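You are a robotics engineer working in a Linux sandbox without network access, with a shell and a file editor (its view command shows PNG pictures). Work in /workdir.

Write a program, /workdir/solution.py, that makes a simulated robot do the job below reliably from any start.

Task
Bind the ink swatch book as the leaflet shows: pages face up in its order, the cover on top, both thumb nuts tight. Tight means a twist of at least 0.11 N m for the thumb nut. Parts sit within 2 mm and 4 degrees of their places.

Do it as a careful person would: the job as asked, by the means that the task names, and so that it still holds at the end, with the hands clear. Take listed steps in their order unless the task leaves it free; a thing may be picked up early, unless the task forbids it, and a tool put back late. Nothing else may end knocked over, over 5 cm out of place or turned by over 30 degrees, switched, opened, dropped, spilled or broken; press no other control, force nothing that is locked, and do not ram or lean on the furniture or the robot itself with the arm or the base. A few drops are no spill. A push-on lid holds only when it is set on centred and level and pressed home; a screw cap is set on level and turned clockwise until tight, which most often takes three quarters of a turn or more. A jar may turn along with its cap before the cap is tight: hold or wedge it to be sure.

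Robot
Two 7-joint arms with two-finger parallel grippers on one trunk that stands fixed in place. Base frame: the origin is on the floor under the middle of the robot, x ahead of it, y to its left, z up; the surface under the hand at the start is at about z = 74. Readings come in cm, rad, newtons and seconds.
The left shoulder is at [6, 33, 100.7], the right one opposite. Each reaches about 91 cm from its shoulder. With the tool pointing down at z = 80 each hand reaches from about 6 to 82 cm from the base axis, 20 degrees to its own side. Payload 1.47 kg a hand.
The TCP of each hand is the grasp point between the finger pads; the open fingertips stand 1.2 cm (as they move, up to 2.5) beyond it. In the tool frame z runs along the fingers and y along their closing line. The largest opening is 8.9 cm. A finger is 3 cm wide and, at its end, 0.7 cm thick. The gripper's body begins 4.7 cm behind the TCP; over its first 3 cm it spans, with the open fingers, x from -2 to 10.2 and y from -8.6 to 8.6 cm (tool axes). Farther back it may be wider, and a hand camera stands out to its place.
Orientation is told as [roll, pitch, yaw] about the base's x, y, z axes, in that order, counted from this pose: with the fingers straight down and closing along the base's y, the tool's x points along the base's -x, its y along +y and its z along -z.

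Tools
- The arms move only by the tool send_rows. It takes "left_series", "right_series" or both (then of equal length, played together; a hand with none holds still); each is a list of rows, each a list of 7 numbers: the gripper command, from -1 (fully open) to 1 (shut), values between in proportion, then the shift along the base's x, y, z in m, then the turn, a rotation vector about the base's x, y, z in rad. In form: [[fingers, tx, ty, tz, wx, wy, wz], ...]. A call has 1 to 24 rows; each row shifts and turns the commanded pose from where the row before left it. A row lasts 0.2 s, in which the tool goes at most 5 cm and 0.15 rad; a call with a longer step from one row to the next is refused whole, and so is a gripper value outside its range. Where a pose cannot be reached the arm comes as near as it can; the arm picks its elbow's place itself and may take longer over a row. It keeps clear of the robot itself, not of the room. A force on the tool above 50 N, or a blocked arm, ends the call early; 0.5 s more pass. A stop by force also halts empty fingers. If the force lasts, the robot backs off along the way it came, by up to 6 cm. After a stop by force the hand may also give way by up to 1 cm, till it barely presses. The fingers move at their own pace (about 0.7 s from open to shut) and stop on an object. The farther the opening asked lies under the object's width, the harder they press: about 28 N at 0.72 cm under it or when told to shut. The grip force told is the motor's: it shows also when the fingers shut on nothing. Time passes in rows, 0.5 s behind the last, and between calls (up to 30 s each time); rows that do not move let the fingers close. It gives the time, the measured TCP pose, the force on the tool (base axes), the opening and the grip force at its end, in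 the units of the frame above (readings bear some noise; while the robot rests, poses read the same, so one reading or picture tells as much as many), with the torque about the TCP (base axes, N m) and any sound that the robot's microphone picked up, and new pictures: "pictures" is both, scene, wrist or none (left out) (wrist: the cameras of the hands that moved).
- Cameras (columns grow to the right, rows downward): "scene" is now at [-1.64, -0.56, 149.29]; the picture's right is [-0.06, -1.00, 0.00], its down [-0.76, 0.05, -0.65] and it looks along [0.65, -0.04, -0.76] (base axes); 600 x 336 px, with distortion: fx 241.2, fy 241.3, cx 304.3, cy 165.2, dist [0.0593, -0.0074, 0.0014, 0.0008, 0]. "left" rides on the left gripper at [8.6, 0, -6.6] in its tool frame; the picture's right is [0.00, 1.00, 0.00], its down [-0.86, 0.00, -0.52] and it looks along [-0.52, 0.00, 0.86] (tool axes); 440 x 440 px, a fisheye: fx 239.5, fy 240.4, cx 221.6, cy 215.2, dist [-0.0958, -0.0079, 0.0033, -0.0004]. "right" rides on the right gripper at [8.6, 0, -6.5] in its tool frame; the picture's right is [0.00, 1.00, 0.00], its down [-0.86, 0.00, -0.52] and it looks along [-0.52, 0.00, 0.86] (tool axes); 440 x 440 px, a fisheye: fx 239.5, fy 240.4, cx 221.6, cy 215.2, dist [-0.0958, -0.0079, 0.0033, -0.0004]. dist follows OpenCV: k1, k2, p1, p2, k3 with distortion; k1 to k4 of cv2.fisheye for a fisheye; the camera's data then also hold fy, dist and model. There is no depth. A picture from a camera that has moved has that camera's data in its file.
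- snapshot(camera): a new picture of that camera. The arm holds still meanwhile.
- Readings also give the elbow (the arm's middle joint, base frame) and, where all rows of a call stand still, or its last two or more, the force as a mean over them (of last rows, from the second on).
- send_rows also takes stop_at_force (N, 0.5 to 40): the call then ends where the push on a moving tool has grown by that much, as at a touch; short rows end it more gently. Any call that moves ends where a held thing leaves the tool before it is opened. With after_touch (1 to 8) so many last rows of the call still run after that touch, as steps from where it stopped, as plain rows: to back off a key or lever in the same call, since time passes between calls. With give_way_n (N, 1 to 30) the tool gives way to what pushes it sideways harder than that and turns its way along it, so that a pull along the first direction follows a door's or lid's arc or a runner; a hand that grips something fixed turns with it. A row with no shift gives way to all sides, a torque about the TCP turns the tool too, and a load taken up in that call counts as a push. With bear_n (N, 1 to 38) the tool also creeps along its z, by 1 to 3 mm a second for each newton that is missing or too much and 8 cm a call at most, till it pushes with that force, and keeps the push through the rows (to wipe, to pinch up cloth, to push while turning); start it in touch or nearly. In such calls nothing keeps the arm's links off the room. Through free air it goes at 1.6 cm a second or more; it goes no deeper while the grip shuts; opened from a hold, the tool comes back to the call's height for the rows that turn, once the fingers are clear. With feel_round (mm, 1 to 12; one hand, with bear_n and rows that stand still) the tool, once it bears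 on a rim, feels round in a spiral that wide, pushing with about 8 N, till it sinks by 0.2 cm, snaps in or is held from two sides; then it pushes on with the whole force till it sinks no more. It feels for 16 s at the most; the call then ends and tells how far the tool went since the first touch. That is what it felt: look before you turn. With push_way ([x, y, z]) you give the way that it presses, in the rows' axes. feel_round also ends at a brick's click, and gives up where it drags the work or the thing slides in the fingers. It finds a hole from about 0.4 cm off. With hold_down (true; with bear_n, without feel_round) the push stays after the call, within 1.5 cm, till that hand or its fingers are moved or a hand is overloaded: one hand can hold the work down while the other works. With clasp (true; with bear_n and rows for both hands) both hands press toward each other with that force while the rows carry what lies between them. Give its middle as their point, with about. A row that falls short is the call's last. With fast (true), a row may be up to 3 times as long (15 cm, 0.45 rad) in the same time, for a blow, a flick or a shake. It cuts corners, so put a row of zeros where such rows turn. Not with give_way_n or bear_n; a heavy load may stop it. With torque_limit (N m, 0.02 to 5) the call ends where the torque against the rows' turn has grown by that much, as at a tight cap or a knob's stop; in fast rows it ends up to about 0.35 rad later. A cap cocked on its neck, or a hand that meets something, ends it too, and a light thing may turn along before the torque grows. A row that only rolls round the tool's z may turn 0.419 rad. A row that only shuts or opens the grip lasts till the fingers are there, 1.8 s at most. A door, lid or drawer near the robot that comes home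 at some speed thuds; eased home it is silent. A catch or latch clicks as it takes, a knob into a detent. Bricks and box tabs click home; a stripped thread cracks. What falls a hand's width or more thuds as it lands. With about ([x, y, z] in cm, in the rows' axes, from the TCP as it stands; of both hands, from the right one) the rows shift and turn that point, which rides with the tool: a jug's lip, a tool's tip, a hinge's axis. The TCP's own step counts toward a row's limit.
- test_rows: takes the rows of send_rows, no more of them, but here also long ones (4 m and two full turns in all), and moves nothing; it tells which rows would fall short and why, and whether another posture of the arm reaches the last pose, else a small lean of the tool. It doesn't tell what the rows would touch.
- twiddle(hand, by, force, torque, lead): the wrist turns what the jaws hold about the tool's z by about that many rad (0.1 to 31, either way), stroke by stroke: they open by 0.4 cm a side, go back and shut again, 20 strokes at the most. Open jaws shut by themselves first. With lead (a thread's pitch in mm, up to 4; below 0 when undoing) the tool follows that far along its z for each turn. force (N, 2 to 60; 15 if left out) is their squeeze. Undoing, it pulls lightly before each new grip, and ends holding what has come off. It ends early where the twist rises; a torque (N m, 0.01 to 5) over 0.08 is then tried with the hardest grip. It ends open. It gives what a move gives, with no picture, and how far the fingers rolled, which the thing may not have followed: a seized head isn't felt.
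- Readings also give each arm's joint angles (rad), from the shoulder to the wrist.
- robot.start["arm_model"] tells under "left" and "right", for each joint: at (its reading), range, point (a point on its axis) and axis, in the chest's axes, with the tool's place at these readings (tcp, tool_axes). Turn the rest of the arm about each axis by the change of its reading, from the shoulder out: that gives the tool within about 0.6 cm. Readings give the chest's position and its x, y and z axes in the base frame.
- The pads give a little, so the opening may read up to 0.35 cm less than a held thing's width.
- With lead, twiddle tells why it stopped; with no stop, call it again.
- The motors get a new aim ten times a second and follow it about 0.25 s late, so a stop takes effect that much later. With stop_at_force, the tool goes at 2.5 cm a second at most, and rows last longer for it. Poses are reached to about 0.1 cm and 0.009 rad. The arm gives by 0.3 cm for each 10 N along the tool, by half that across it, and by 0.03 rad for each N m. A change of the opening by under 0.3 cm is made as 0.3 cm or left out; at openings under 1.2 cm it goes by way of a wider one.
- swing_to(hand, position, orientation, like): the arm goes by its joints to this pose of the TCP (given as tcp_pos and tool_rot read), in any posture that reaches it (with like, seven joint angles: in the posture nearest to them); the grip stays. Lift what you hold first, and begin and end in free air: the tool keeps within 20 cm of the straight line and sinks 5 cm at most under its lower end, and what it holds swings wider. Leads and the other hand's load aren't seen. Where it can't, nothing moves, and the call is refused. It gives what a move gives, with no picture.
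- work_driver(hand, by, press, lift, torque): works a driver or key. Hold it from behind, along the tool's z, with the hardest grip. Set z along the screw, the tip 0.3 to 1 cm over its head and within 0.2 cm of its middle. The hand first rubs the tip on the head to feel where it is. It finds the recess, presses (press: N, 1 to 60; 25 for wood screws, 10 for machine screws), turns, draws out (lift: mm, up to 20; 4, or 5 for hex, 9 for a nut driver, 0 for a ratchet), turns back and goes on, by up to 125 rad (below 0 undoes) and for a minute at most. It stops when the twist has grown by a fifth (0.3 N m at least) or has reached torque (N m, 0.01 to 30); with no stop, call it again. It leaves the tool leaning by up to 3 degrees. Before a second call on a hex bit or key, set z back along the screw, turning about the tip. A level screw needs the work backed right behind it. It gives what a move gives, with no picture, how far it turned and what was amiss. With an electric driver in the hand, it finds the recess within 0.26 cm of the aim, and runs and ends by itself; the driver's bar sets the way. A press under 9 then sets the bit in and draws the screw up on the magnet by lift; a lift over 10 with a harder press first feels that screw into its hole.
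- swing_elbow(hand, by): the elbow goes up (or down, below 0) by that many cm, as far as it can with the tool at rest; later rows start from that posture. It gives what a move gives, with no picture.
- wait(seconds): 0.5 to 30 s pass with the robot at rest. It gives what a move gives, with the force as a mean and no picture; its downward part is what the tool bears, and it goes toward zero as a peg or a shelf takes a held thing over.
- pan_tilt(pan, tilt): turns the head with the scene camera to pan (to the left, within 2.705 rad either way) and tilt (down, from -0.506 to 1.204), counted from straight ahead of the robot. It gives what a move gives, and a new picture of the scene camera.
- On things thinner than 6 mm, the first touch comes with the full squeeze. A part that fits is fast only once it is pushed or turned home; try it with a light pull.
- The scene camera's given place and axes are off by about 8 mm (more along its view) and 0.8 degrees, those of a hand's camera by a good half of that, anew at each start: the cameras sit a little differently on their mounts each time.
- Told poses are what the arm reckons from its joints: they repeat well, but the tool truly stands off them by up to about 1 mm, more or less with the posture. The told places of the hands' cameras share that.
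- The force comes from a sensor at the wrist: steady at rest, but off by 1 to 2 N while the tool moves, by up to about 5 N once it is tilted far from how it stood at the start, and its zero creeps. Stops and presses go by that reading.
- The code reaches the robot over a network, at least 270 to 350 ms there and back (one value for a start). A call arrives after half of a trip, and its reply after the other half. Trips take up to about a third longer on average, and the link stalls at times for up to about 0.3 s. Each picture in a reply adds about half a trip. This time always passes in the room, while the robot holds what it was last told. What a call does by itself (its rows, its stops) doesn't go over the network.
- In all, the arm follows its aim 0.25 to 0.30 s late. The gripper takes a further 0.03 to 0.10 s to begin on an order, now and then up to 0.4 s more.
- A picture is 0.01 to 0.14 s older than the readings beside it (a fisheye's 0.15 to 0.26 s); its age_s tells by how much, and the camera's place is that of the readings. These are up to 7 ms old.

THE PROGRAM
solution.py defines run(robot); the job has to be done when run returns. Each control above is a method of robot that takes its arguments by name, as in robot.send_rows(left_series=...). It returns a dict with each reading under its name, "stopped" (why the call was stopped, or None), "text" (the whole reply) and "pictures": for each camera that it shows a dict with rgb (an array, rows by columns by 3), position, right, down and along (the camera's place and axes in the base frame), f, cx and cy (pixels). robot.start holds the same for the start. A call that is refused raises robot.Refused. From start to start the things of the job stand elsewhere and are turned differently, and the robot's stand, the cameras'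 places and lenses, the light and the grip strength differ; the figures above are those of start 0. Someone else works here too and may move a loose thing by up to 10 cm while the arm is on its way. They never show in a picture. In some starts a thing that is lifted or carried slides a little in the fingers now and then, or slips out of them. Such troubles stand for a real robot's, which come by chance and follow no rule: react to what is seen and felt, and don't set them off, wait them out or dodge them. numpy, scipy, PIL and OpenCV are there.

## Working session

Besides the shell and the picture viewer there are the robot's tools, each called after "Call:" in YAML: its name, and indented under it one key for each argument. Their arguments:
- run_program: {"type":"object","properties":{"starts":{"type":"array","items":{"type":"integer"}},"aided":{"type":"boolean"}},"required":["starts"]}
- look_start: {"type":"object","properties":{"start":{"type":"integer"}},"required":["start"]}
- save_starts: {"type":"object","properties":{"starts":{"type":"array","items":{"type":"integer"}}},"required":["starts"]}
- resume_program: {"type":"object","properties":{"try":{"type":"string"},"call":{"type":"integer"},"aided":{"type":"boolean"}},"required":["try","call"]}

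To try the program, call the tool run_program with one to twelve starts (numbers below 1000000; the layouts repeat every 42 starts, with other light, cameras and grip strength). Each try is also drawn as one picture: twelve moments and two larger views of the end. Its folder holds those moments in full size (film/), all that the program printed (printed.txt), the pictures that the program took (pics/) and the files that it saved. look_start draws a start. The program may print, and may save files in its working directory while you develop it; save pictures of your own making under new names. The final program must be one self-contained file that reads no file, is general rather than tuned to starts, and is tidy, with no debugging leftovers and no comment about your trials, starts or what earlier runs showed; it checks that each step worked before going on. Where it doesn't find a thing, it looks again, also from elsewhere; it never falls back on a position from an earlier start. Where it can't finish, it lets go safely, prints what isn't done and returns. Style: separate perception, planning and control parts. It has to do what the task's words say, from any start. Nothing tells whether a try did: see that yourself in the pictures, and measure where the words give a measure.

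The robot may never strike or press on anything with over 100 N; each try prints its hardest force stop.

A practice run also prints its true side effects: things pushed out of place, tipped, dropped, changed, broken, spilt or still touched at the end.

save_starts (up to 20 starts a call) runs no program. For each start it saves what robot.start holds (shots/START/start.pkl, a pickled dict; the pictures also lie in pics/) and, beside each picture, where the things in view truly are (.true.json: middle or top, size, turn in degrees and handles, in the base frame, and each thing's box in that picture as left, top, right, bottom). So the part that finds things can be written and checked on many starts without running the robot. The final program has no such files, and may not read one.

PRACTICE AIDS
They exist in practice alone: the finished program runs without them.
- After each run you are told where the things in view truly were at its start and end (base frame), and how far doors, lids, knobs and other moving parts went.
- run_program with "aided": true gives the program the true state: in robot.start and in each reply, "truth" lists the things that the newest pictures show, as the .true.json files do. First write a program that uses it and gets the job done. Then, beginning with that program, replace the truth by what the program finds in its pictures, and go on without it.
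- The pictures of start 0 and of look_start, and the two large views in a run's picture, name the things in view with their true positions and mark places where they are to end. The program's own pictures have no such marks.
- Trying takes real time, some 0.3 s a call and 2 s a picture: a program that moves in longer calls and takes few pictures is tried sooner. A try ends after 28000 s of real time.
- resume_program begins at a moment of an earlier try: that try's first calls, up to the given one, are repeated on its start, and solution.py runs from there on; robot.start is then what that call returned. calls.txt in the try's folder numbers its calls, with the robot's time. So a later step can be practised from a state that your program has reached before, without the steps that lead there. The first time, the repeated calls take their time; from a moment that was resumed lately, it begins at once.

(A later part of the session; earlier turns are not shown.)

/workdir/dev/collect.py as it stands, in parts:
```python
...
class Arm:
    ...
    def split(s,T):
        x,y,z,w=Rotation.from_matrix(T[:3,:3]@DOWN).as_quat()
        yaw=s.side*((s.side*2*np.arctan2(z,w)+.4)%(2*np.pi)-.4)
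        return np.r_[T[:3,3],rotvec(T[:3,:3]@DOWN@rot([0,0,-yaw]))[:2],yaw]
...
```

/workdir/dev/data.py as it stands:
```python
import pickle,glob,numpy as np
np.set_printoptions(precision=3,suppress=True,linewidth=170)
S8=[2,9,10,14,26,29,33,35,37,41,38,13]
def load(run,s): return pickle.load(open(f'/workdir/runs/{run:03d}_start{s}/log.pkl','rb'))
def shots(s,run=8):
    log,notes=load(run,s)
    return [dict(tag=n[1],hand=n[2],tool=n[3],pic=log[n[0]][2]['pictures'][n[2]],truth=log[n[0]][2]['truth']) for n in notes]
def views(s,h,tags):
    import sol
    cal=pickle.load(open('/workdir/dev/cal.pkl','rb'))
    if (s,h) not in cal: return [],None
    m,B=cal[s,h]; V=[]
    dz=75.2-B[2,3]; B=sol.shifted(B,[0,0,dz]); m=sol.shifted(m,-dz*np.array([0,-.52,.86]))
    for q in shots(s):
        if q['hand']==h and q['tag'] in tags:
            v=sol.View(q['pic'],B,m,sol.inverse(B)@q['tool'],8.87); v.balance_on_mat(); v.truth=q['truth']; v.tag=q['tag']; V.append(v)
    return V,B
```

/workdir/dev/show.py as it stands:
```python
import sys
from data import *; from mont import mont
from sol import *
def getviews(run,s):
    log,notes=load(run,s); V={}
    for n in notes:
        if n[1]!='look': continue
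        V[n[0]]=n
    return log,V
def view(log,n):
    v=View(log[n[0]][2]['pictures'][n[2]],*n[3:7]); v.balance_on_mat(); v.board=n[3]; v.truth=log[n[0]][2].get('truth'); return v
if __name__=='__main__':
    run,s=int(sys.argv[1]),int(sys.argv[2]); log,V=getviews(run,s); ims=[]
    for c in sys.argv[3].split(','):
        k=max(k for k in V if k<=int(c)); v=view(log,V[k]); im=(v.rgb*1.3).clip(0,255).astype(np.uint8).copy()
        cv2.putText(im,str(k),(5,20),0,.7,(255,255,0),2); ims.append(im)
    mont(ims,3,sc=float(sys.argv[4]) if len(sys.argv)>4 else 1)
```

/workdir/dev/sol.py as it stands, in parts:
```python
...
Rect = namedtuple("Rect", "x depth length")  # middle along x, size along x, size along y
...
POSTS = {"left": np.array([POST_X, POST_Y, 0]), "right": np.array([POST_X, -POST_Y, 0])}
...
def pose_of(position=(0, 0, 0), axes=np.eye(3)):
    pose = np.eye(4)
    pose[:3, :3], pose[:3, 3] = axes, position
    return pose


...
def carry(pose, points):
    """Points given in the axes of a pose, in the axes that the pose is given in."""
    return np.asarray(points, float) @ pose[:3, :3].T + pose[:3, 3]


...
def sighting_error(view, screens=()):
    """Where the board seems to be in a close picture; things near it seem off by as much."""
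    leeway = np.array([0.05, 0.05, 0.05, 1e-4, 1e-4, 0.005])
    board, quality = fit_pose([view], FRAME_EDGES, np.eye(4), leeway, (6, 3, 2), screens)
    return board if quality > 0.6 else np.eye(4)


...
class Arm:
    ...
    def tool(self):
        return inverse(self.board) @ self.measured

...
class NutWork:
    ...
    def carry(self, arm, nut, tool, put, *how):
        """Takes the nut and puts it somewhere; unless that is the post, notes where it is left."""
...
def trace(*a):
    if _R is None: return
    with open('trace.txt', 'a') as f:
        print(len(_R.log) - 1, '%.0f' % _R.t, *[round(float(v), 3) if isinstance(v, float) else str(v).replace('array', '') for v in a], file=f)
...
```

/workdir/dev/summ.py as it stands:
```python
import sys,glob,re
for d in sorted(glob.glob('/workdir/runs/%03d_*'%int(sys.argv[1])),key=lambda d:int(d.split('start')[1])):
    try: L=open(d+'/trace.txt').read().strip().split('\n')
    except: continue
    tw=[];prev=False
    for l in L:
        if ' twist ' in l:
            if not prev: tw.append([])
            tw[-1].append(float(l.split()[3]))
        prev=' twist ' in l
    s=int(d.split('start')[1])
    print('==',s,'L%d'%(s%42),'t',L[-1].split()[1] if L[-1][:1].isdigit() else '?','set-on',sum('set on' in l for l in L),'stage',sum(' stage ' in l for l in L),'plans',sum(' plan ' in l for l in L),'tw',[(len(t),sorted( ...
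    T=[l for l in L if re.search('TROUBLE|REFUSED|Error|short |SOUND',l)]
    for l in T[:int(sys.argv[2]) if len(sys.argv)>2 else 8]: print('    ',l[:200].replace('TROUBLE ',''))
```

Call:
run_program:
  starts: [86,51,52,56,68,71,75,77,79,83,55,58]
  aided: true

```text
start 86: the program ran to its end; ended at 786 s after 389 calls; force stops 0; side effects: none; picture: runs/014_start86/film.png
truly, at the start (base frame, cm): green swatch page middle [67.1, -17.5, 75.8], turned -90.0 degrees; gold swatch page middle [51.9, -17.5, 75.8], turned -90.0 degrees; red swatch page middle [67.7, 18.5, 75.8], turned -90.0 degrees; blue swatch page middle [60.0, -17.5, 75.8], turned -90.0 degrees; swatch book cover middle [60.3, 18.5, 75.8], turned -90.0 degrees; thumb nut middle [49.6, 19.1, 75.4], turned 166.0 degrees; thumb nut middle [46.6, 8.1, 75.0], turned -92.0 degrees
truly, at the end (base frame, cm): green swatch page middle [63.5, 0.5, 75.3], turned -90.0 degrees; gold swatch page middle [63.9, 0.5, 75.5], turned -90.0 degrees; red swatch page middle [64.2, 0.4, 75.8], turned -91.0 degrees; blue swatch page middle [64.5, 0.5, 76.0], turned -91.0 degrees; swatch book cover middle [64.8, 0.5, 76.2], turned -91.0 degrees; thumb nut middle [65.0, 5.0, 76.9], turned 107.0 degrees; thumb nut middle [65.0, -4.1, 76.9], turned -110.0 degrees

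start 51: the program ran to its end; ended at 885 s after 437 calls; force stops 0; side effects: none; picture: runs/014_start51/film.png
truly, at the start (base frame, cm): green swatch page middle [67.1, -22.5, 75.8], turned -90.0 degrees; gold swatch page middle [51.9, -22.5, 75.8], turned -90.0 degrees; red swatch page middle [67.7, 13.5, 75.8], turned -90.0 degrees; blue swatch page middle [60.0, -22.5, 75.8], turned -90.0 degrees; swatch book cover middle [60.3, 13.5, 75.8], turned -90.0 degrees; thumb nut middle [69.0, 23.7, 75.0], turned -176.0 degrees; thumb nut middle [55.9, -13.3, 75.4], turned 93.0 degrees; binding board middle [61.5, -4.5, 74.8], turned -90.0 degrees; binding plate middle [63.5, -4.5, 76.1], turned -90.0 degrees
truly, at the end (base frame, cm): green swatch page middle [63.6, -4.4, 75.3], turned -90.0 degrees; gold swatch page middle [64.0, -4.5, 75.5], turned -90.0 degrees; red swatch page middle [64.2, -4.5, 75.8], turned -90.0 degrees; blue swatch page middle [64.5, -4.4, 76.0], turned -90.0 degrees; swatch book cover middle [64.8, -4.5, 76.3], turned -90.0 degrees; thumb nut middle [65.0, 0.2, 76.9], turned 21.0 degrees; thumb nut middle [65.0, -9.0, 76.9], turned 47.0 degrees; binding board middle [61.5, -4.5, 74.8], turned -90.0 degrees

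start 52: the program ran to its end; ended at 736 s after 377 calls; force stops 0; side effects: none; picture: runs/014_start52/film.png
truly, at the start (base frame, cm): green swatch page middle [72.1, -27.5, 75.8], turned -90.0 degrees; gold swatch page middle [56.9, -27.5, 75.8], turned -90.0 degrees; red swatch page middle [72.7, 8.5, 75.8], turned -90.0 degrees; blue swatch page middle [65.0, -27.5, 75.8], turned -90.0 degrees; swatch book cover middle [65.3, 8.5, 75.8], turned -90.0 degrees; thumb nut middle [51.8, -1.6, 74.9], turned 77.0 degrees; thumb nut middle [50.5, 14.8, 74.5], turned 142.0 degrees; binding board middle [66.5, -9.5, 74.8], turned -90.0 degrees; binding plate middle [68.5, -9.5, 76.1], turned -90.0 degrees
truly, at the end (base frame, cm): green swatch page middle [68.6, -9.4, 75.3], turned -90.0 degrees; gold swatch page middle [68.9, -9.4, 75.5], turned -90.0 degrees; red swatch page middle [69.2, -9.3, 75.8], turned -90.0 degrees; blue swatch page middle [69.5, -9.3, 76.0], turned -90.0 degrees; swatch book cover middle [69.8, -9.4, 76.2], turned -90.0 degrees; thumb nut middle [70.0, -14.0, 76.9], turned -6.0 degrees; thumb nut middle [70.1, -4.8, 76.9], turned 103.0 degrees; binding board middle [66.5, -9.4, 74.8], turned -90.0 degrees; binding plate middle [68.5, -9.4, 76.1], turned -90.0 degrees

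start 56: the program ran to its end; ended at 733 s after 371 calls; force stops 0; side effects: none; picture: runs/014_start56/film.png
truly, at the start (base frame, cm): green swatch page middle [67.1, -17.5, 75.8], turned -90.0 degrees; gold swatch page middle [51.9, -17.5, 75.8], turned -90.0 degrees; red swatch page middle [67.7, 18.5, 75.8], turned -90.0 degrees; blue swatch page middle [60.0, -17.5, 75.8], turned -90.0 degrees; swatch book cover middle [60.3, 18.5, 75.8], turned -90.0 degrees; thumb nut middle [50.9, 7.3, 75.4], turned -22.0 degrees; thumb nut middle [76.5, 23.6, 75.0], turned 92.0 degrees; binding board middle [61.5, 0.5, 74.8], turned -90.0 degrees; binding plate middle [63.5, 0.5, 76.1], turned -90.0 degrees
truly, at the end (base frame, cm): green swatch page middle [63.6, 0.5, 75.3], turned -90.0 degrees; gold swatch page middle [63.8, 0.5, 75.5], turned -90.0 degrees; red swatch page middle [64.1, 0.5, 75.8], turned -90.0 degrees; blue swatch page middle [64.5, 0.5, 76.0], turned -90.0 degrees; swatch book cover middle [64.8, 0.5, 76.2], turned -90.0 degrees; thumb nut middle [65.0, -4.1, 76.9], turned -86.0 degrees; thumb nut middle [65.0, 5.1, 76.9], turned 114.0 degrees

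start 68: the program ran to its end; ended at 989 s after 493 calls; force stops 0; side effects: none; picture: runs/014_start68/film.png
truly, at the start (base frame, cm): green swatch page middle [67.1, -17.5, 75.8], turned -90.0 degrees; gold swatch page middle [51.9, -17.5, 75.8], turned -90.0 degrees; red swatch page middle [67.7, 18.5, 75.8], turned -90.0 degrees; blue swatch page middle [60.0, -17.5, 75.8], turned -90.0 degrees; swatch book cover middle [60.3, 18.5, 75.8], turned -90.0 degrees; thumb nut middle [72.8, 25.8, 75.4], turned 55.0 degrees; thumb nut middle [45.0, 18.9, 74.5], turned -135.0 degrees; binding board middle [61.5, 0.5, 74.8], turned -90.0 degrees; binding plate middle [63.5, 0.5, 76.1], turned -90.0 degrees
truly, at the end (base frame, cm): green swatch page middle [63.7, 0.4, 75.3], turned -90.0 degrees; gold swatch page middle [64.0, 0.5, 75.5], turned -91.0 degrees; red swatch page middle [64.2, 0.4, 75.8], turned -90.0 degrees; blue swatch page middle [64.5, 0.4, 76.0], turned -90.0 degrees; swatch book cover middle [64.9, 0.4, 76.2], turned -91.0 degrees; thumb nut middle [65.1, 5.1, 76.9], turned -4.0 degrees; thumb nut middle [65.0, -4.1, 76.9], turned -61.0 degrees

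start 71: the program ran to its end; ended at 742 s after 365 calls; force stops 0; side effects: none; picture: runs/014_start71/film.png
truly, at the start (base frame, cm): green swatch page middle [67.1, -7.5, 75.8], turned -90.0 degrees; gold swatch page middle [51.9, -7.5, 75.8], turned -90.0 degrees; red swatch page middle [67.7, 28.5, 75.8], turned -90.0 degrees; blue swatch page middle [60.0, -7.5, 75.8], turned -90.0 degrees; swatch book cover middle [60.3, 28.5, 75.8], turned -90.0 degrees; thumb nut middle [46.4, 7.8, 75.0], turned 92.0 degrees; thumb nut middle [57.2, 9.9, 75.4], turned 102.0 degrees; binding board middle [61.5, 10.5, 74.8], turned -90.0 degrees; binding plate middle [63.5, 10.5, 76.1], turned -90.0 degrees
truly, at the end (base frame, cm): green swatch page middle [63.6, 10.5, 75.3], turned -90.0 degrees; gold swatch page middle [63.9, 10.5, 75.5], turned -90.0 degrees; red swatch page middle [64.2, 10.5, 75.8], turned -90.0 degrees; blue swatch page middle [64.5, 10.5, 76.0], turned -90.0 degrees; swatch book cover middle [64.8, 10.5, 76.2], turned -90.0 degrees; thumb nut middle [65.0, 5.9, 76.9], turned 128.0 degrees; thumb nut middle [65.0, 15.1, 76.9], turned 122.0 degrees; binding board middle [61.5, 10.5, 74.8], turned -90.0 degrees; binding plate middle [63.5, 10.5, 76.1], turned -91.0 degrees

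start 75: the program ran to its end; ended at 833 s after 415 calls; force stops 0; side effects: none; picture: runs/014_start75/film.png
truly, at the start (base frame, cm): green swatch page middle [67.1, -17.5, 75.8], turned -90.0 degrees; gold swatch page middle [51.9, -17.5, 75.8], turned -90.0 degrees; red swatch page middle [67.7, 18.5, 75.8], turned -90.0 degrees; blue swatch page middle [60.0, -17.5, 75.8], turned -90.0 degrees; swatch book cover middle [60.3, 18.5, 75.8], turned -90.0 degrees; thumb nut middle [58.1, 28.4, 75.0], turned -1.0 degrees; thumb nut middle [46.8, 8.5, 75.0], turned -162.0 degrees; binding board middle [61.5, 0.5, 74.8], turned -90.0 degrees; binding plate middle [63.5, 0.5, 76.1], turned -90.0 degrees
truly, at the end (base frame, cm): green swatch page middle [63.6, 0.5, 75.3], turned -90.0 degrees; gold swatch page middle [63.9, 0.5, 75.5], turned -90.0 degrees; red swatch page middle [64.2, 0.5, 75.8], turned -90.0 degrees; blue swatch page middle [64.5, 0.6, 76.0], turned -90.0 degrees; swatch book cover middle [64.8, 0.5, 76.2], turned -90.0 degrees; thumb nut middle [65.1, 5.1, 76.9], turned -36.0 degrees; thumb nut middle [65.0, -4.1, 76.9], turned 143.0 degrees

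start 77: the program ran to its end; ended at 735 s after 390 calls; force stops 0; side effects: none; picture: runs/014_start77/film.png
truly, at the start (base frame, cm): green swatch page middle [67.1, -17.5, 75.8], turned -90.0 degrees; gold swatch page middle [51.9, -17.5, 75.8], turned -90.0 degrees; red swatch page middle [67.7, 18.5, 75.8], turned -90.0 degrees; blue swatch page middle [60.0, -17.5, 75.8], turned -90.0 degrees; swatch book cover middle [60.3, 18.5, 75.8], turned -90.0 degrees; thumb nut middle [46.6, -0.3, 74.8], turned 73.0 degrees; thumb nut middle [55.3, 5.7, 75.4], turned 92.0 degrees; binding board middle [61.5, 0.5, 74.8], turned -90.0 degrees; binding plate middle [63.4, 0.5, 76.1], turned -90.0 degrees
truly, at the end (base frame, cm): green swatch page middle [63.6, 0.6, 75.3], turned -90.0 degrees; gold swatch page middle [63.8, 0.6, 75.5], turned -91.0 degrees; red swatch page middle [64.2, 0.5, 75.8], turned -90.0 degrees; blue swatch page middle [64.5, 0.5, 76.0], turned -90.0 degrees; swatch book cover middle [64.8, 0.5, 76.2], turned -90.0 degrees; thumb nut middle [65.0, -4.1, 76.9], turned 1.0 degrees; thumb nut middle [65.0, 5.1, 76.9], turned 47.0 degrees

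start 79: the program ran to its end; ended at 829 s after 397 calls; force stops 0; side effects: none; picture: runs/014_start79/film.png
truly, at the start (base frame, cm): green swatch page middle [72.1, -7.5, 75.8], turned -90.0 degrees; gold swatch page middle [56.9, -7.5, 75.8], turned -90.0 degrees; red swatch page middle [72.7, 28.5, 75.8], turned -90.0 degrees; blue swatch page middle [65.0, -7.5, 75.8], turned -90.0 degrees; swatch book cover middle [65.3, 28.5, 75.8], turned -90.0 degrees; thumb nut middle [66.6, 39.1, 74.5], turned -113.0 degrees; thumb nut middle [51.5, 35.3, 75.0], turned 94.0 degrees; binding board middle [66.5, 10.5, 74.8], turned -90.0 degrees; binding plate middle [68.4, 10.5, 76.1], turned -90.0 degrees
truly, at the end (base frame, cm): green swatch page middle [68.6, 10.6, 75.3], turned -90.0 degrees; gold swatch page middle [68.9, 10.5, 75.5], turned -91.0 degrees; red swatch page middle [69.2, 10.5, 75.8], turned -91.0 degrees; blue swatch page middle [69.5, 10.6, 76.0], turned -91.0 degrees; swatch book cover middle [69.8, 10.6, 76.3], turned -91.0 degrees; thumb nut middle [70.0, 15.1, 76.9], turned 135.0 degrees; thumb nut middle [70.0, 5.9, 76.9], turned 59.0 degrees; binding board middle [66.5, 10.5, 74.8], turned -90.0 degrees; binding plate middle [68.5, 10.5, 76.1], turned -91.0 degrees

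start 83: the program ran to its end; ended at 1202 s after 512 calls; force stops 0; side effects: none; picture: runs/014_start83/film.png
truly, at the start (base frame, cm): green swatch page middle [77.1, -27.5, 75.8], turned -90.0 degrees; gold swatch page middle [61.9, -27.5, 75.8], turned -90.0 degrees; red swatch page middle [77.7, 8.5, 75.8], turned -90.0 degrees; blue swatch page middle [70.0, -27.5, 75.8], turned -90.0 degrees; swatch book cover middle [70.3, 8.5, 75.8], turned -90.0 degrees; thumb nut middle [67.8, -4.3, 75.4], turned -78.0 degrees; thumb nut middle [59.6, -1.2, 75.4], turned -13.0 degrees
truly, at the end (base frame, cm): green swatch page middle [73.6, -9.5, 75.3], turned -90.0 degrees; gold swatch page middle [73.9, -9.5, 75.5], turned -90.0 degrees; red swatch page middle [74.2, -9.5, 75.8], turned -90.0 degrees; blue swatch page middle [74.5, -9.6, 76.0], turned -90.0 degrees; swatch book cover middle [74.7, -9.6, 76.2], turned -90.0 degrees; thumb nut middle [74.9, -14.2, 76.9], turned -79.0 degrees; thumb nut middle [75.0, -5.0, 76.9], turned -90.0 degrees; binding board middle [71.5, -9.5, 74.8], turned -90.0 degrees; binding plate middle [73.4, -9.5, 76.1], turned -91.0 degrees

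start 55: the program ran to its end; ended at 900 s after 454 calls; force stops 0; side effects: none; picture: runs/014_start55/film.png
truly, at the start (base frame, cm): green swatch page middle [72.1, -27.5, 75.8], turned -90.0 degrees; gold swatch page middle [56.9, -27.5, 75.8], turned -90.0 degrees; red swatch page middle [72.7, 8.5, 75.8], turned -90.0 degrees; blue swatch page middle [65.0, -27.5, 75.8], turned -90.0 degrees; swatch book cover middle [65.3, 8.5, 75.8], turned -90.0 degrees; thumb nut middle [59.6, 5.3, 75.4], turned -142.0 degrees; thumb nut middle [61.3, 19.1, 74.5], turned -22.0 degrees; binding board middle [66.5, -9.5, 74.8], turned -90.0 degrees; binding plate middle [68.5, -9.5, 76.1], turned -90.0 degrees
truly, at the end (base frame, cm): green swatch page middle [68.5, -9.5, 75.3], turned -91.0 degrees; gold swatch page middle [68.8, -9.5, 75.5], turned -90.0 degrees; red swatch page middle [69.1, -9.5, 75.8], turned -90.0 degrees; blue swatch page middle [69.4, -9.5, 76.0], turned -90.0 degrees; swatch book cover middle [69.7, -9.5, 76.2], turned -90.0 degrees; thumb nut middle [69.9, -14.1, 76.9], turned 150.0 degrees; thumb nut middle [70.0, -4.9, 76.9], turned 49.0 degrees; binding board middle [66.5, -9.5, 74.8], turned -90.0 degrees; binding plate middle [68.4, -9.5, 76.1], turned -91.0 degrees

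start 58: the program ran to its end; ended at 769 s after 395 calls; force stops 0; side effects: none; picture: runs/014_start58/film.png
truly, at the start (base frame, cm): green swatch page middle [67.1, -22.5, 75.8], turned -90.0 degrees; gold swatch page middle [51.9, -22.5, 75.8], turned -90.0 degrees; red swatch page middle [67.7, 13.5, 75.8], turned -90.0 degrees; blue swatch page middle [60.0, -22.5, 75.8], turned -90.0 degrees; swatch book cover middle [60.3, 13.5, 75.8], turned -90.0 degrees; thumb nut middle [50.0, -12.6, 75.4], turned -88.0 degrees; thumb nut middle [72.2, 23.7, 74.5], turned 170.0 degrees; binding board middle [61.5, -4.5, 74.8], turned -90.0 degrees; binding plate middle [63.5, -4.5, 76.1], turned -90.0 degrees
truly, at the end (base frame, cm): green swatch page middle [63.6, -4.4, 75.3], turned -90.0 degrees; gold swatch page middle [63.9, -4.5, 75.5], turned -90.0 degrees; red swatch page middle [64.2, -4.5, 75.8], turned -91.0 degrees; blue swatch page middle [64.4, -4.5, 76.0], turned -91.0 degrees; swatch book cover middle [64.7, -4.5, 76.2], turned -91.0 degrees; thumb nut middle [65.0, -9.1, 76.9], turned -140.0 degrees; thumb nut middle [65.1, 0.1, 76.9], turned 98.0 degrees; binding board middle [61.5, -4.5, 74.8], turned -90.0 degrees; binding plate middle [63.5, -4.5, 76.1], turned -90.0 degrees
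```

```bash
cd /workdir/dev; python3 summ.py 14 12
```

```text
== 51 L9 t 879 set-on 4 stage 1 plans 8 tw [(7, [0.19, 0.21]), (4, [0.17, 0.22])] 
     166 316 the cover sheet has slipped
     179 340 the fingers missed
     210 403 the fingers missed
== 52 L10 t 729 set-on 3 stage 1 plans 5 tw [(7, [0.18, 0.19]), (4, [0.18, 0.19])] 
== 55 L13 t 894 set-on 4 stage 0 plans 11 tw [(6, [0.17, 0.21]), (3, [0.18, 0.19])] 
     177 337 the cover sheet does not go onto the posts
     189 356 the fingers missed
     219 413 the fingers missed
     231 433 the fingers missed
     243 452 the fingers missed
     255 470 the fingers missed
== 56 L14 t 726 set-on 2 stage 1 plans 5 tw [(7, [0.19, 0.19]), (9, [0.19, 0.22])] 
== 58 L16 t 763 set-on 7 stage 1 plans 5 tw [(14, [0.18, 0.21]), (8, [0.17, 0.17])] 
== 68 L26 t 982 set-on 2 stage 4 plans 8 tw [(6, [0.17, 0.18]), (5, [0.17, 0.18])] 
     117 225 a part has slipped from the fingers
     152 281 a part has slipped from the fingers
     164 299 the fingers missed
     331 630 a part has slipped from the fingers
== 71 L29 t 736 set-on 2 stage 1 plans 5 tw [(5, [0.18, 0.23]), (7, [0.21, 0.22])] 
== 75 L33 t 826 set-on 2 stage 4 plans 5 tw [(5, [0.17, 0.22]), (4, [0.18, 0.2])] 
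     186 348 a part has slipped from the fingers
     203 384 a part has slipped from the fingers
     222 426 a part has slipped from the fingers
== 77 L35 t 730 set-on 2 stage 1 plans 5 tw [(16, [0.14, 0.18]), (15, [0.17, 0.17])] 
== 79 L37 t 823 set-on 2 stage 2 plans 5 tw [(4, [0.17, 0.19]), (6, [0.17, 0.2])] 
     187 366 a part has slipped from the fingers
     205 404 a part has slipped from the fingers
== 83 L41 t 1196 set-on 2 stage 0 plans 7 tw [(14, [0.19, 0.19]), (12, [0.18, 0.18])] 
     139 285 the fingers missed
== 86 L2 t 779 set-on 2 stage 1 plans 5 tw [(4, [0.19, 0.19]), (3, [0.17, 0.19])] 
     190 362 a part has slipped from the fingers
```

```bash
cd /workdir/runs; awk '$1>=150 && $1<=285' 014_start55/trace.txt | cut -c1-230; echo; awk '$1>=150 && $1<=235' 014_start51/trace.txt | cut -c1-230
```

```text
151 285 sighting [ 0.977 -0.024  3.307] (([-0.083, -0.016,  0.078]), ([-0.009,  0.062, -0.013])) [ 0.012 -0.003  0.017]
154 290 sighting [1.101 0.01  1.671] (([-0.002,  0.04 ,  0.043]), ([0.   , 0.06 , 0.001])) [ 0.011 -0.005  0.033]
159 297 sighting [1.089 0.024 1.024] (([0.039, 0.024, 0.104]), ([0.008, 0.072, 0.006])) [ 0.007 -0.015  0.024]
162 305 plan cover right [-3.257 18.005  0.73 ] [ 0.    -3.     1.817] [ 0.  0. -1.] [1.35 0.   1.15]
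170 324 take right 3.0 3.0 14.4 [ 0.4  0.2 -0.3]
174 329 sighting [1.263 0.265 3.787] (([-0.08 ,  0.228,  0.637]), ([ 0.1  , -0.263, -0.031])) [ 0.    -0.018  0.033]
177 337 TROUBLE the cover sheet does not go onto the posts
181 342 plan cover right [-8.056 -0.085 -0.07 ] [ 0.    -1.5    2.197] [ 0.  0. -1.] [1.35 0.   1.15]
188 354 stopped right  the force on the tool changed b  along as the tool got [-8.003 -1.604  2.05 ] [0.  0.1 0. ]
189 356 take right 3.0 2.56 1.3 [-2.1 -0.3  4.9]
189 356 TROUBLE the fingers missed
200 377 survey left {'cover': ([-8.047, -0.007, -0.07 ])} [([-8.893, 14.857,  0.   ]), ([-7.335, 28.103,  0.   ])]
209 395 survey right {'cover': ([-8.089, -0.05 , -0.07 ])} [([-8.893, 14.857,  0.   ]), ([-7.335, 28.103,  0.   ])]
211 399 plan cover right [-8.063 -0.055 -0.07 ] [0.    0.    2.197] [ 0.  0. -1.] [1.35 0.   1.15]
218 411 stopped right  the force on the tool changed b  along as the tool got [-8.014 -0.134  2.07 ] [-0.2  0.2  0.2]
219 413 take right 3.0 2.36 0.8 [-0.5  0.3  4.4]
219 413 TROUBLE the fingers missed
223 418 plan cover right [-8.109 -0.094 -0.07 ] [0.    3.    2.197] [ 0.  0. -1.] [1.35 0.   1.15]
230 431 stopped right  the force on the tool changed b  along as the tool got [-8.066  2.876  2.06 ] [ 0.5  0.3 -0.1]
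231 433 take right 3.0 2.68 0.1 [ 0.2 -0.6  4.7]
231 433 TROUBLE the fingers missed
235 438 plan cover right [-8.039 -0.051 -0.07 ] [ 0.    -1.5    2.197] [ 0.  0. -1.] [1.35 0.   1.15]
242 450 stopped right  the force on the tool changed b  along as the tool got [-8.003 -1.494  2.06 ] [ 0.1  0.3 -0.2]
243 452 take right 3.0 2.6 1.1 [-2.  -0.2  4.4]
243 452 TROUBLE the fingers missed
247 457 plan cover right [-8.032 -0.037 -0.07 ] [0.    0.    2.197] [ 0.  0. -1.] [1.35 0.   1.15]
254 469 stopped right  the force on the tool changed b  along as the tool got [-7.964 -0.004  2.059] [-0.2  0.1  0.3]
255 470 take right 3.0 2.56 0.2 [-1.1 -0.4  4.3]
255 470 TROUBLE the fingers missed
259 476 plan cover right [-8.032 -0.02  -0.07 ] [0.    0.    2.197] [ 0.  0. -1.] [1.35 0.   1.15]
266 488 stopped right  the force on the tool changed b  along as the tool got [-7.954 -0.054  2.069] [0.3 0.2 0.1]
267 490 take right 3.0 3.0 16.1 [-0.5  0.2  1.8]
271 494 sighting [1.264 0.09  3.289] (([-0.071,  0.071,  0.061]), ([-0.011,  0.005, -0.   ])) [ 0.006 -0.003  0.015]
274 499 sighting [ 1.371 -0.002  1.627] (([-0.018,  0.019,  0.017]), ([ 0.002,  0.013, -0.002])) [0.013 0.012 0.023]
279 506 sighting [1.376 0.023 1.239] (([0.026, 0.023, 0.089]), ([ 0.006,  0.021, -0.001])) [0.019 0.006 0.019]
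279 506 CHECKPOINT

152 291 plan cover left [-3.124 18.009  0.73 ] [0.    0.    1.817] [ 0.  0. -1.] [1.35 0.   1.15]
159 302 take left 3.0 2.99 15.8 [-0.3  0.   0.5]
166 316 TROUBLE the cover sheet has slipped
171 327 plan cover right [-8.055  1.89  -0.07 ] [ 0.    -1.5    2.197] [ 0.  0. -1.] [1.35 0.   1.15]
178 339 stopped right  the force on the tool changed b  along as the tool got [-7.995  0.379  2.069] [-0.2 -0.1  0. ]
179 340 take right 3.0 2.35 1.8 [-2.5 -0.4  6.3]
179 340 TROUBLE the fingers missed
190 360 survey left {'cover': ([-7.972,  1.971, -0.07 ])} [([ 5.582, 28.226,  0.   ]), ([-7.492, -8.625,  0.   ])]
199 380 survey right {'cover': ([-8.02 ,  1.926, -0.07 ])} [([-7.496, -8.671,  0.   ]), ([ 5.582, 28.226,  0.   ])]
201 384 plan cover left [-8.008  1.91  -0.07 ] [0.    0.    2.197] [ 0.  0. -1.] [1.35 0.   1.15]
209 402 stopped left the force on the tool changed by  along as the tool got [-7.944  1.984  2.069] [0.1 0.3 0.6]
210 403 take left 3.0 2.55 0.4 [-1.1  0.4  5.1]
210 403 TROUBLE the fingers missed
215 415 plan cover left [-8.013  1.933 -0.07 ] [0.    0.    2.197] [ 0.  0. -1.] [1.35 0.   1.15]
223 433 stopped left the force on the tool changed by  along as the tool got [-7.964  2.034  2.089] [0.1 0.2 1.4]
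224 434 take left 3.0 2.99 16.1 [-0.9  0.8  3. ]
228 439 sighting [ 1.252 -0.015  3.354] (([-0.095, -0.025,  0.146]), ([ 0.039,  0.015, -0.007])) [-0.001  0.012  0.045]
231 444 sighting [ 1.34  -0.003  1.582] (([ 0.014, -0.043,  0.027]), ([-0.01 ,  0.058,  0.002])) [-0.006  0.019  0.036]
```

View /workdir/runs/014_start55/film.png

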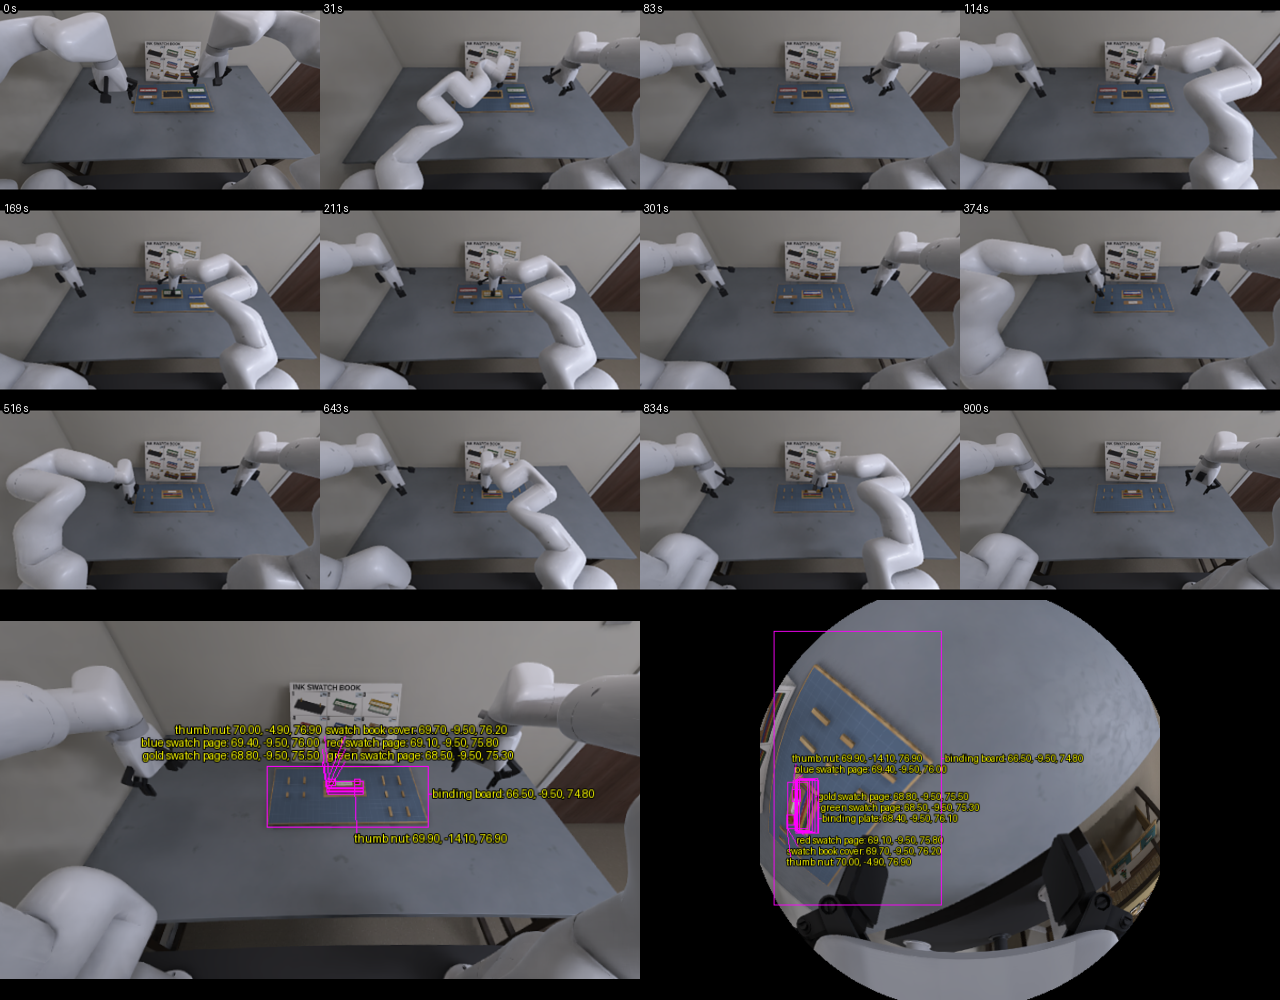

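```bash
cd /workdir/runs; awk '$1>=170 && $1<=290' 014_start75/trace.txt | cut -c1-200; echo; awk '$1>=170 && $1<=235' 014_start79/trace.txt | cut -c1-200; echo;  awk '$1>=175 && $1<=215' 014_start86/trace.txt | cut -c1-200; echo; awk '$1>=310 && $1<=410' 014_start68/trace.txt | cut -c1-200; grep -B2 "set on" 014_start58/trace.txt | grep -v stopped | cut -c1-160; grep -E " twist " 014_start77/trace.txt | awk '{printf "%s(%s) ",$4,$5}'
```

```text
171 310 sighting [1.355 0.03  1.146] (([ 0.005,  0.03 , -0.004]), ([-0.001,  0.013, -0.005])) [ 0.011 -0.01  -0.012]
171 310 CHECKPOINT
178 327 nut [-5.31  28.016 -0.094] [-0.004  1.    -0.019]
178 327 stage left [ 0.001 -0.296 -0.955] 1.652 [0.    0.    2.099] 0.9 [-11.897  16.622   2.528]
183 341 track_nut [ 0.007  0.008 -0.068] 0.105 0.9241389
185 346 take left 2.05 2.03 19.7 [-0.3 -0.1 -0.1]
186 348 stopped left the held thing left the tool; th s now the measured one [-5.33  28.637  3.854] [-0.7 -0.2 -0.3]
186 348 TROUBLE a part has slipped from the fingers
194 363 nut [-6.57  27.985 -0.103] [-0.239  0.968 -0.075]
194 363 stage left [ 0.104 -0.422 -0.9  ] 1.886 [ 0.    -0.     2.299] 0.75 [-11.855  16.687   2.651]
199 376 track_nut [ 0.05  -0.088 -0.128] 0.194 0.8937714
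201 381 take left 2.05 2.09 20.3 [-0.5  0.1 -0.2]
203 384 stopped left the held thing left the tool; th s now the measured one [-8.323 25.407  6.412] [-0.2 -0.1 -0.3]
203 384 TROUBLE a part has slipped from the fingers
213 402 nut [-7.205 28.412 -0.645] [-0.012 -0.073 -0.997]
213 402 stage left [-0. -0. -1.] 1.649 [-0.3    0.     2.299] 1.2 [-12.109  16.296   2.103]
218 416 track_nut [ 0.014 -0.059  0.   ] 0.316 0.98513347
220 421 take left 2.05 2.09 22.1 [-0.4 -0.4 -0.3]
222 426 stopped left  the held thing left the tool; t s now the measured one [-12.085  16.289   5.622] [ 0.5 -1.2  0. ]
222 426 TROUBLE a part has slipped from the fingers
232 445 nut [-13.499  18.008   0.526] [0.01  0.005 1.   ]
237 458 track_nut [-0.007 -0.107  0.   ] 0.091 0.94792587
239 463 take left 2.05 2.09 20.3 [-0.4 -0.7  0. ]
243 469 track_nut [ 0.035 -0.018  0.   ] 0.345 0.99790335
245 475 stopped left  the force on the tool changed b  along as the tool got [1.514 4.565 4.432] [-0.1 -0.6  0.4]
245 475 set on 0 [1.584 4.625 2.316] [-0.1 -0.6  0.4]
251 492 track_nut [0.    0.    0.011] 0.124 0.9679745
254 497 take left 2.05 2.03 13.8 [-0.6 -0.3  0. ]
260 510 take left 2.05 2.03 13.7 [-0.5 -0.4  0. ]
266 523 take left 2.05 2.09 13.2 [-0.3 -0.6  0.1]
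272 536 take left 2.05 2.09 13.8 [-0.4 -0.7  0.1]
278 549 take left 2.05 2.09 13.8 [ 0.  -0.9  0. ]
284 562 take left 2.05 2.09 13.9 [-0.3 -0.6  0.4]
290 574 take left 2.05 2.03 13.6 [-0.8 -0.6  0.3]

171 323 sighting [ 1.381 -0.043  1.376] (([ 0.031, -0.043,  0.226]), ([-0.028,  0.027, -0.005])) [-0.004 -0.037  0.047]
171 323 CHECKPOINT
178 341 nut [-1.747 28.553 -0.417] [-0.     0.074  0.997]
178 341 stage left [-0. -0. -1.] 1.47 [-0.3    0.     2.099] 0.0 [-10.865   3.268   2.599]
183 356 track_nut [ 0.007 -0.032  0.   ] 0.188 0.985924
185 362 take left 2.05 2.08 21.8 [0.3 0.2 0.3]
187 366 stopped left the held thing left the tool; th s now the measured one [-9.794  6.33   5.79 ] [ 0.  -0.3  0. ]
187 366 TROUBLE a part has slipped from the fingers
197 384 nut [-7.576 12.424  0.469] [-0.032  0.011  0.999]
202 397 track_nut [-0.011 -0.077  0.   ] 0.063 0.9347915
204 402 take left 2.05 2.04 22.3 [-0.1  0.1  0.4]
205 404 stopped left the held thing left the tool; th s now the measured one [-7.625 12.513  4.55 ] [ 0.1  0.2 -0.1]
205 404 TROUBLE a part has slipped from the fingers
213 419 nut [-7.569 12.479  0.477] [-0.015  0.01   1.   ]
218 434 track_nut [ 0.049 -0.036  0.   ] 0.057 0.91762704
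220 440 take left 2.05 2.04 22.0 [-0.1 -0.1  0.3]
224 446 track_nut [0.046 0.071 0.   ] 0.299 0.99068284
226 452 stopped left  the force on the tool changed b  along as the tool got [1.62  4.673 4.399] [0.3 0.2 0.8]
226 452 set on 0 [1.606 4.654 2.369] [0.3 0.2 0.8]
232 468 track_nut [ 0.     0.    -0.062] 0.067 0.96060055
235 474 take left 2.05 2.04 14.1 [-0.3  0.1  2.3]

175 324 sighting [1.339 0.018 1.182] (([-0.011,  0.018,  0.032]), ([-0.005,  0.011,  0.005])) [-0.004 -0.005  0.046]
175 324 CHECKPOINT
181 339 nut [-13.81   18.644   0.486] [ 0.038 -0.02   0.999]
186 353 track_nut [ 0.028 -0.105  0.   ] 0.063 0.92982244
188 358 take left 2.05 2.07 20.7 [-0.2 -0.3  0.9]
190 362 stopped left the held thing left the tool; th s now the measured one [-1.548  7.558  5.859] [ 0.1 -0.2  0.9]
190 362 TROUBLE a part has slipped from the fingers
200 380 nut [-5.781 11.166  0.504] [-0.     0.002  1.   ]
205 394 track_nut [-0.038 -0.085  0.   ] 0.063 0.93651587
207 399 take left 2.05 2.07 19.4 [ 0.  -0.3  0.8]
211 404 track_nut [ 0.037 -0.046  0.   ] 0.278 0.99295026
213 409 stopped left  the force on the tool changed b  along as the tool got [1.615 4.621 4.479] [ 0.  -0.3  1.3]
213 409 set on 0 [1.598 4.614 2.379] [ 0.  -0.3  1.3]

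310 586 twist 0.12 23.9
311 587 twist 0.18 23.8
312 588 twist 0.14 23.6
313 590 twist 0.17 24.1
317 595 track_nut [0.    0.    0.025] 0.479 0.97939736
323 608 nut [-18.458  18.337  -0.788] [ 0.003  0.01  -1.   ]
323 608 stage left [-0.144 -0.039 -0.989] 0.601 [-0.    -0.     2.499] 1.2 [-12.257  16.04    2.103]
327 621 track_nut [-0.019 -0.022  0.   ] 0.065 0.9432317
329 626 take left 2.05 2.08 23.2 [ 0.2 -0.3  1. ]
331 630 stopped left  the held thing left the tool; t s now the measured one [-14.172  16.818   6.381] [ 0.3  1.5 -2.1]
331 630 TROUBLE a part has slipped from the fingers
339 647 nut [-13.91   19.628   0.124] [-0.045 -0.026 -0.999]
339 647 stage left [-0.106 -0.106 -0.989] 1.062 [-0.     0.     2.499] 1.2 [-12.257  16.04    2.103]
344 661 track_nut [-0.012  0.017  0.   ] 0.128 0.9430493
346 666 take left 2.05 2.08 23.5 [ 0.3 -0.4  0.4]
362 698 nut [-10.368  18.972   0.127] [-0.004  0.006 -1.   ]
362 698 stage left [-0.149  0.    -0.989] 0.274 [0.    0.    2.499] 1.2 [-12.257  16.04    2.103]
366 710 track_nut [-0.021 -0.011  0.   ] 0.076 0.9192884
368 716 take left 2.05 2.05 23.5 [ 0.  -0.5  1.1]
389 764 nut [-11.128  17.88    0.701] [ 0.503  0.863 -0.054]
389 764 stage left [-0.075 -0.129 -0.989] 1.34 [0.    0.    1.899] 1.05 [-11.889  16.614   2.344]
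394 778 track_nut [-0.128 -0.3   -0.308] 0.064 0.940602
396 783 take left 2.05 2.05 23.4 [ 0.5 -0.4  0.4]
410 812 nut [-11.232  17.725   0.406] [ 0.03  -0.002  1.   ]
210 397 track_nut [-0.071 -0.043  0.   ] 0.345 0.9912046
212 403 set on 0 [1.577 4.637 2.302] [ 0.3 -0.2  0.7]
--
300 586 track_nut [ 0.072 -0.028  0.   ] 0.116 0.98901564
302 590 set on 0 [ 1.535 -4.599  2.627] [-0.2  0.1 -0.4]
304 592 track_nut [0.067 0.024 0.   ] 0.119 0.9884721
306 596 set on 0 [ 1.549 -4.567  2.667] [-0.7  0.   0.3]
308 598 track_nut [ 0.073 -0.012  0.   ] 0.115 0.98914397
310 603 set on 0 [ 1.545 -4.597  2.597] [-0.5  0.1 -0.2]
312 604 track_nut [ 0.052 -0.043  0.   ] 0.127 0.9879747
314 609 set on [0.12 0.   0.  ] [ 1.714 -4.626  2.757] [-0.3 -0.1  0.5]
316 610 track_nut [ 0.074 -0.008  0.   ] 0.102 0.9860149
318 615 set on [0.   0.12 0.  ] [ 1.529 -4.521  2.627] [-0.5 -0.6  0.3]
320 616 track_nut [ 0.06  -0.028  0.   ] 0.12 0.98914313
322 622 set on [-0.12  0.    0.  ] [ 1.488 -4.578  2.237] [ 0.3 -0.1  0.8]
0.12(22.5) 0.13(22.7) 0.18(22.9) 0.09(22.4) 0.09(23.4) 0.02(22.4) 0.05(23.1) 0.12(22.9) 0.13(22.9) 0.11(22.5) 0.06(23.2) 0.0(23.1) 0.11(22.6) 0.14(23.0) 0.14(23.0) 0.08(23.4) 0.12(23.1) 0.12(23.5) 0.17(23.1) 0.16(22.3) 0.14(22.5) 0.1(23.0) 0.06(23.2) 0.01(22.8) 0.11(22.7) 0.14(22.6) 0.14(23.0) 0.07(22.7) 0.04(23.1) 0.07(22.2) 0.17(22.8) 
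```

```bash
cd /workdir/dev; cat > t7.py <<'EOF'
import re,glob,sys
from show import *
R=[]
for d in sorted(glob.glob('/workdir/runs/014_*'))+[x for a in sys.argv[1:] for x in glob.glob('/workdir/runs/%03d_*'%int(a))]:
    s=int(d.split('start')[1]); log,V=getviews(int(d.split('/')[-1][:3]),s)
    last=None
    for l in open(d+'/trace.txt'):
        if 'track_nut' in l: last=l
        if 'set on' in l:
            num=lambda t:[np.array([float(x) for x in m.split()]) for m in re.findall(r'\[([^\]]*)\]',t)]
            seen=num(last)[0]; pos=num(l)[-2]; post=POSTS['left' if pos[1]>0 else 'right']
            v=view(log,V[int(last.split()[0])]); E=sighting_error(v,[(pose_of((0.15,0,1.15)),Rect(0,5.8,13.6))]); e=carry(E,post+2*Z)-post-2*Z
            ok=pos[2]<2.5
            a=(pos-post)[:2]; b=a+seen[:2]; c=b-e[:2]
            T=v.tool[:2,:2]
            R.append((ok,a@T,b@T,c@T,(a-e[:2])@T))
            print(s,V[int(last.split()[0])][2][0],'ok ' if ok else 'MISS','z %.2f'%pos[2],'tool axes: pos',a@T,'seen',seen[:2]@T,'err',e[:2]@T,'| %.2f %.2f %.2f'%tuple(np.linalg.norm([a,b,c],axis=1)))
for k in (1,2,3,4):
    print(k,'ok rms',np.sqrt(np.mean([r[k]**2 for r in R if r[0]],0)),'miss rms',np.sqrt(np.mean([r[k]**2 for r in R if not r[0]],0)))
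EOF
python3 t7.py
```

```text
51 l ok  z 2.33 tool axes: pos [ 0.016 -0.023] seen [-0.096  0.013] err [0.009 0.022] | 0.03 0.08 0.09
51 r MISS z 2.69 tool axes: pos [0.024 0.036] seen [0.016 0.007] err [-0.019  0.016] | 0.04 0.06 0.07
51 r MISS z 2.65 tool axes: pos [ 0.049 -0.001] seen [ 0.02  -0.011] err [-0.033 -0.002] | 0.05 0.07 0.10
51 r ok  z 2.31 tool axes: pos [0.004 0.031] seen [0.041 0.028] err [-0.021  0.009] | 0.03 0.07 0.08
52 l ok  z 2.36 tool axes: pos [-0.001  0.032] seen [0.013 0.026] err [0.013 0.014] | 0.03 0.06 0.04
52 r MISS z 2.73 tool axes: pos [-0.004  0.014] seen [0.058 0.016] err [-0.017 -0.012] | 0.01 0.06 0.08
52 r ok  z 2.32 tool axes: pos [-0.006  0.03 ] seen [ 0.116 -0.045] err [-0.026 -0.052] | 0.03 0.11 0.14
55 l MISS z 2.97 tool axes: pos [0.015 0.048] seen [0.034 0.03 ] err [ 0.025 -0.033] | 0.05 0.09 0.11
55 l MISS z 2.97 tool axes: pos [-0.015  0.021] seen [0.011 0.046] err [ 0.022 -0.031] | 0.03 0.07 0.10
55 l MISS z 2.55 tool axes: pos [ 0.064 -0.055] seen [0.028 0.019] err [ 0.038 -0.05 ] | 0.09 0.10 0.06
55 r ok  z 2.32 tool axes: pos [0.056 0.056] seen [-0.092 -0.056] err [-0.015  0.005] | 0.08 0.04 0.02
56 l ok  z 2.40 tool axes: pos [0.012 0.016] seen [-0.007 -0.005] err [-0.027  0.009] | 0.02 0.01 0.03
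56 l ok  z 2.41 tool axes: pos [0.002 0.047] seen [ 0.028 -0.036] err [0.015 0.019] | 0.05 0.03 0.02
58 l ok  z 2.30 tool axes: pos [ 0.044 -0.011] seen [-0.082 -0.012] err [ 0.01  -0.009] | 0.05 0.04 0.05
58 r MISS z 2.63 tool axes: pos [ 0.001 -0.015] seen [-0.029  0.071] err [-0.001  0.039] | 0.02 0.06 0.03
58 r MISS z 2.67 tool axes: pos [ 0.033 -0.   ] seen [0.023 0.067] err [0.005 0.043] | 0.03 0.09 0.06
58 r MISS z 2.60 tool axes: pos [ 0.003 -0.005] seen [-0.013  0.073] err [-0.005  0.032] | 0.01 0.07 0.04
58 r MISS z 2.76 tool axes: pos [-0.029  0.163] seen [-0.044  0.051] err [-0.028  0.011] | 0.17 0.23 0.21
58 r MISS z 2.63 tool axes: pos [ 0.079 -0.019] seen [-0.009  0.074] err [-0.012  0.029] | 0.08 0.09 0.09
58 r ok  z 2.24 tool axes: pos [ 0.023 -0.062] seen [-0.029  0.059] err [-0.018  0.014] | 0.07 0.01 0.02
68 l ok  z 2.39 tool axes: pos [ 0.087 -0.017] seen [0.01  0.055] err [0.086 0.083] | 0.09 0.10 0.05
68 l ok  z 2.39 tool axes: pos [0.032 0.016] seen [0.047 0.022] err [0.11  0.076] | 0.04 0.09 0.05
71 l ok  z 2.34 tool axes: pos [0.023 0.024] seen [ 0.015 -0.022] err [0.017 0.006] | 0.03 0.04 0.02
71 l ok  z 2.35 tool axes: pos [ 0.036 -0.012] seen [-0.067  0.027] err [-0.022  0.034] | 0.04 0.03 0.02
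75 l ok  z 2.32 tool axes: pos [0.042 0.005] seen [0.013 0.037] err [0.019 0.027] | 0.04 0.07 0.04
75 l ok  z 2.29 tool axes: pos [-0.022  0.028] seen [-0.019 -0.003] err [-0.032 -0.009] | 0.04 0.05 0.04
77 l ok  z 2.31 tool axes: pos [0.034 0.051] seen [-0.115  0.04 ] err [-0.03   0.023] | 0.06 0.12 0.09
77 r ok  z 2.30 tool axes: pos [0.021 0.057] seen [-0.071 -0.072] err [-0.015 -0.007] | 0.06 0.05 0.04
79 l ok  z 2.37 tool axes: pos [0.077 0.012] seen [ 0.084 -0.006] err [0.038 0.01 ] | 0.08 0.16 0.12
79 l ok  z 2.33 tool axes: pos [-0.015 -0.02 ] seen [-0.037 -0.001] err [-0.027  0.006] | 0.03 0.06 0.04
83 r ok  z 2.34 tool axes: pos [0.051 0.021] seen [-0.095 -0.018] err [-0.056  0.041] | 0.06 0.05 0.04
83 r ok  z 2.38 tool axes: pos [0.012 0.065] seen [-0.004 -0.005] err [-0.058  0.032] | 0.07 0.06 0.07
86 l ok  z 2.38 tool axes: pos [0.045 0.023] seen [-0.005  0.059] err [0.036 0.036] | 0.05 0.09 0.05
86 l ok  z 2.34 tool axes: pos [-0.011 -0.011] seen [-0.089  0.004] err [0.002 0.011] | 0.02 0.10 0.10
1 ok rms [0.037 0.034] miss rms [0.038 0.056]
2 ok rms [0.065 0.038] miss rms [0.056 0.083]
3 ok rms [0.056 0.032] miss rms [0.057 0.079]
4 ok rms [0.044 0.044] miss rms [0.043 0.062]
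```

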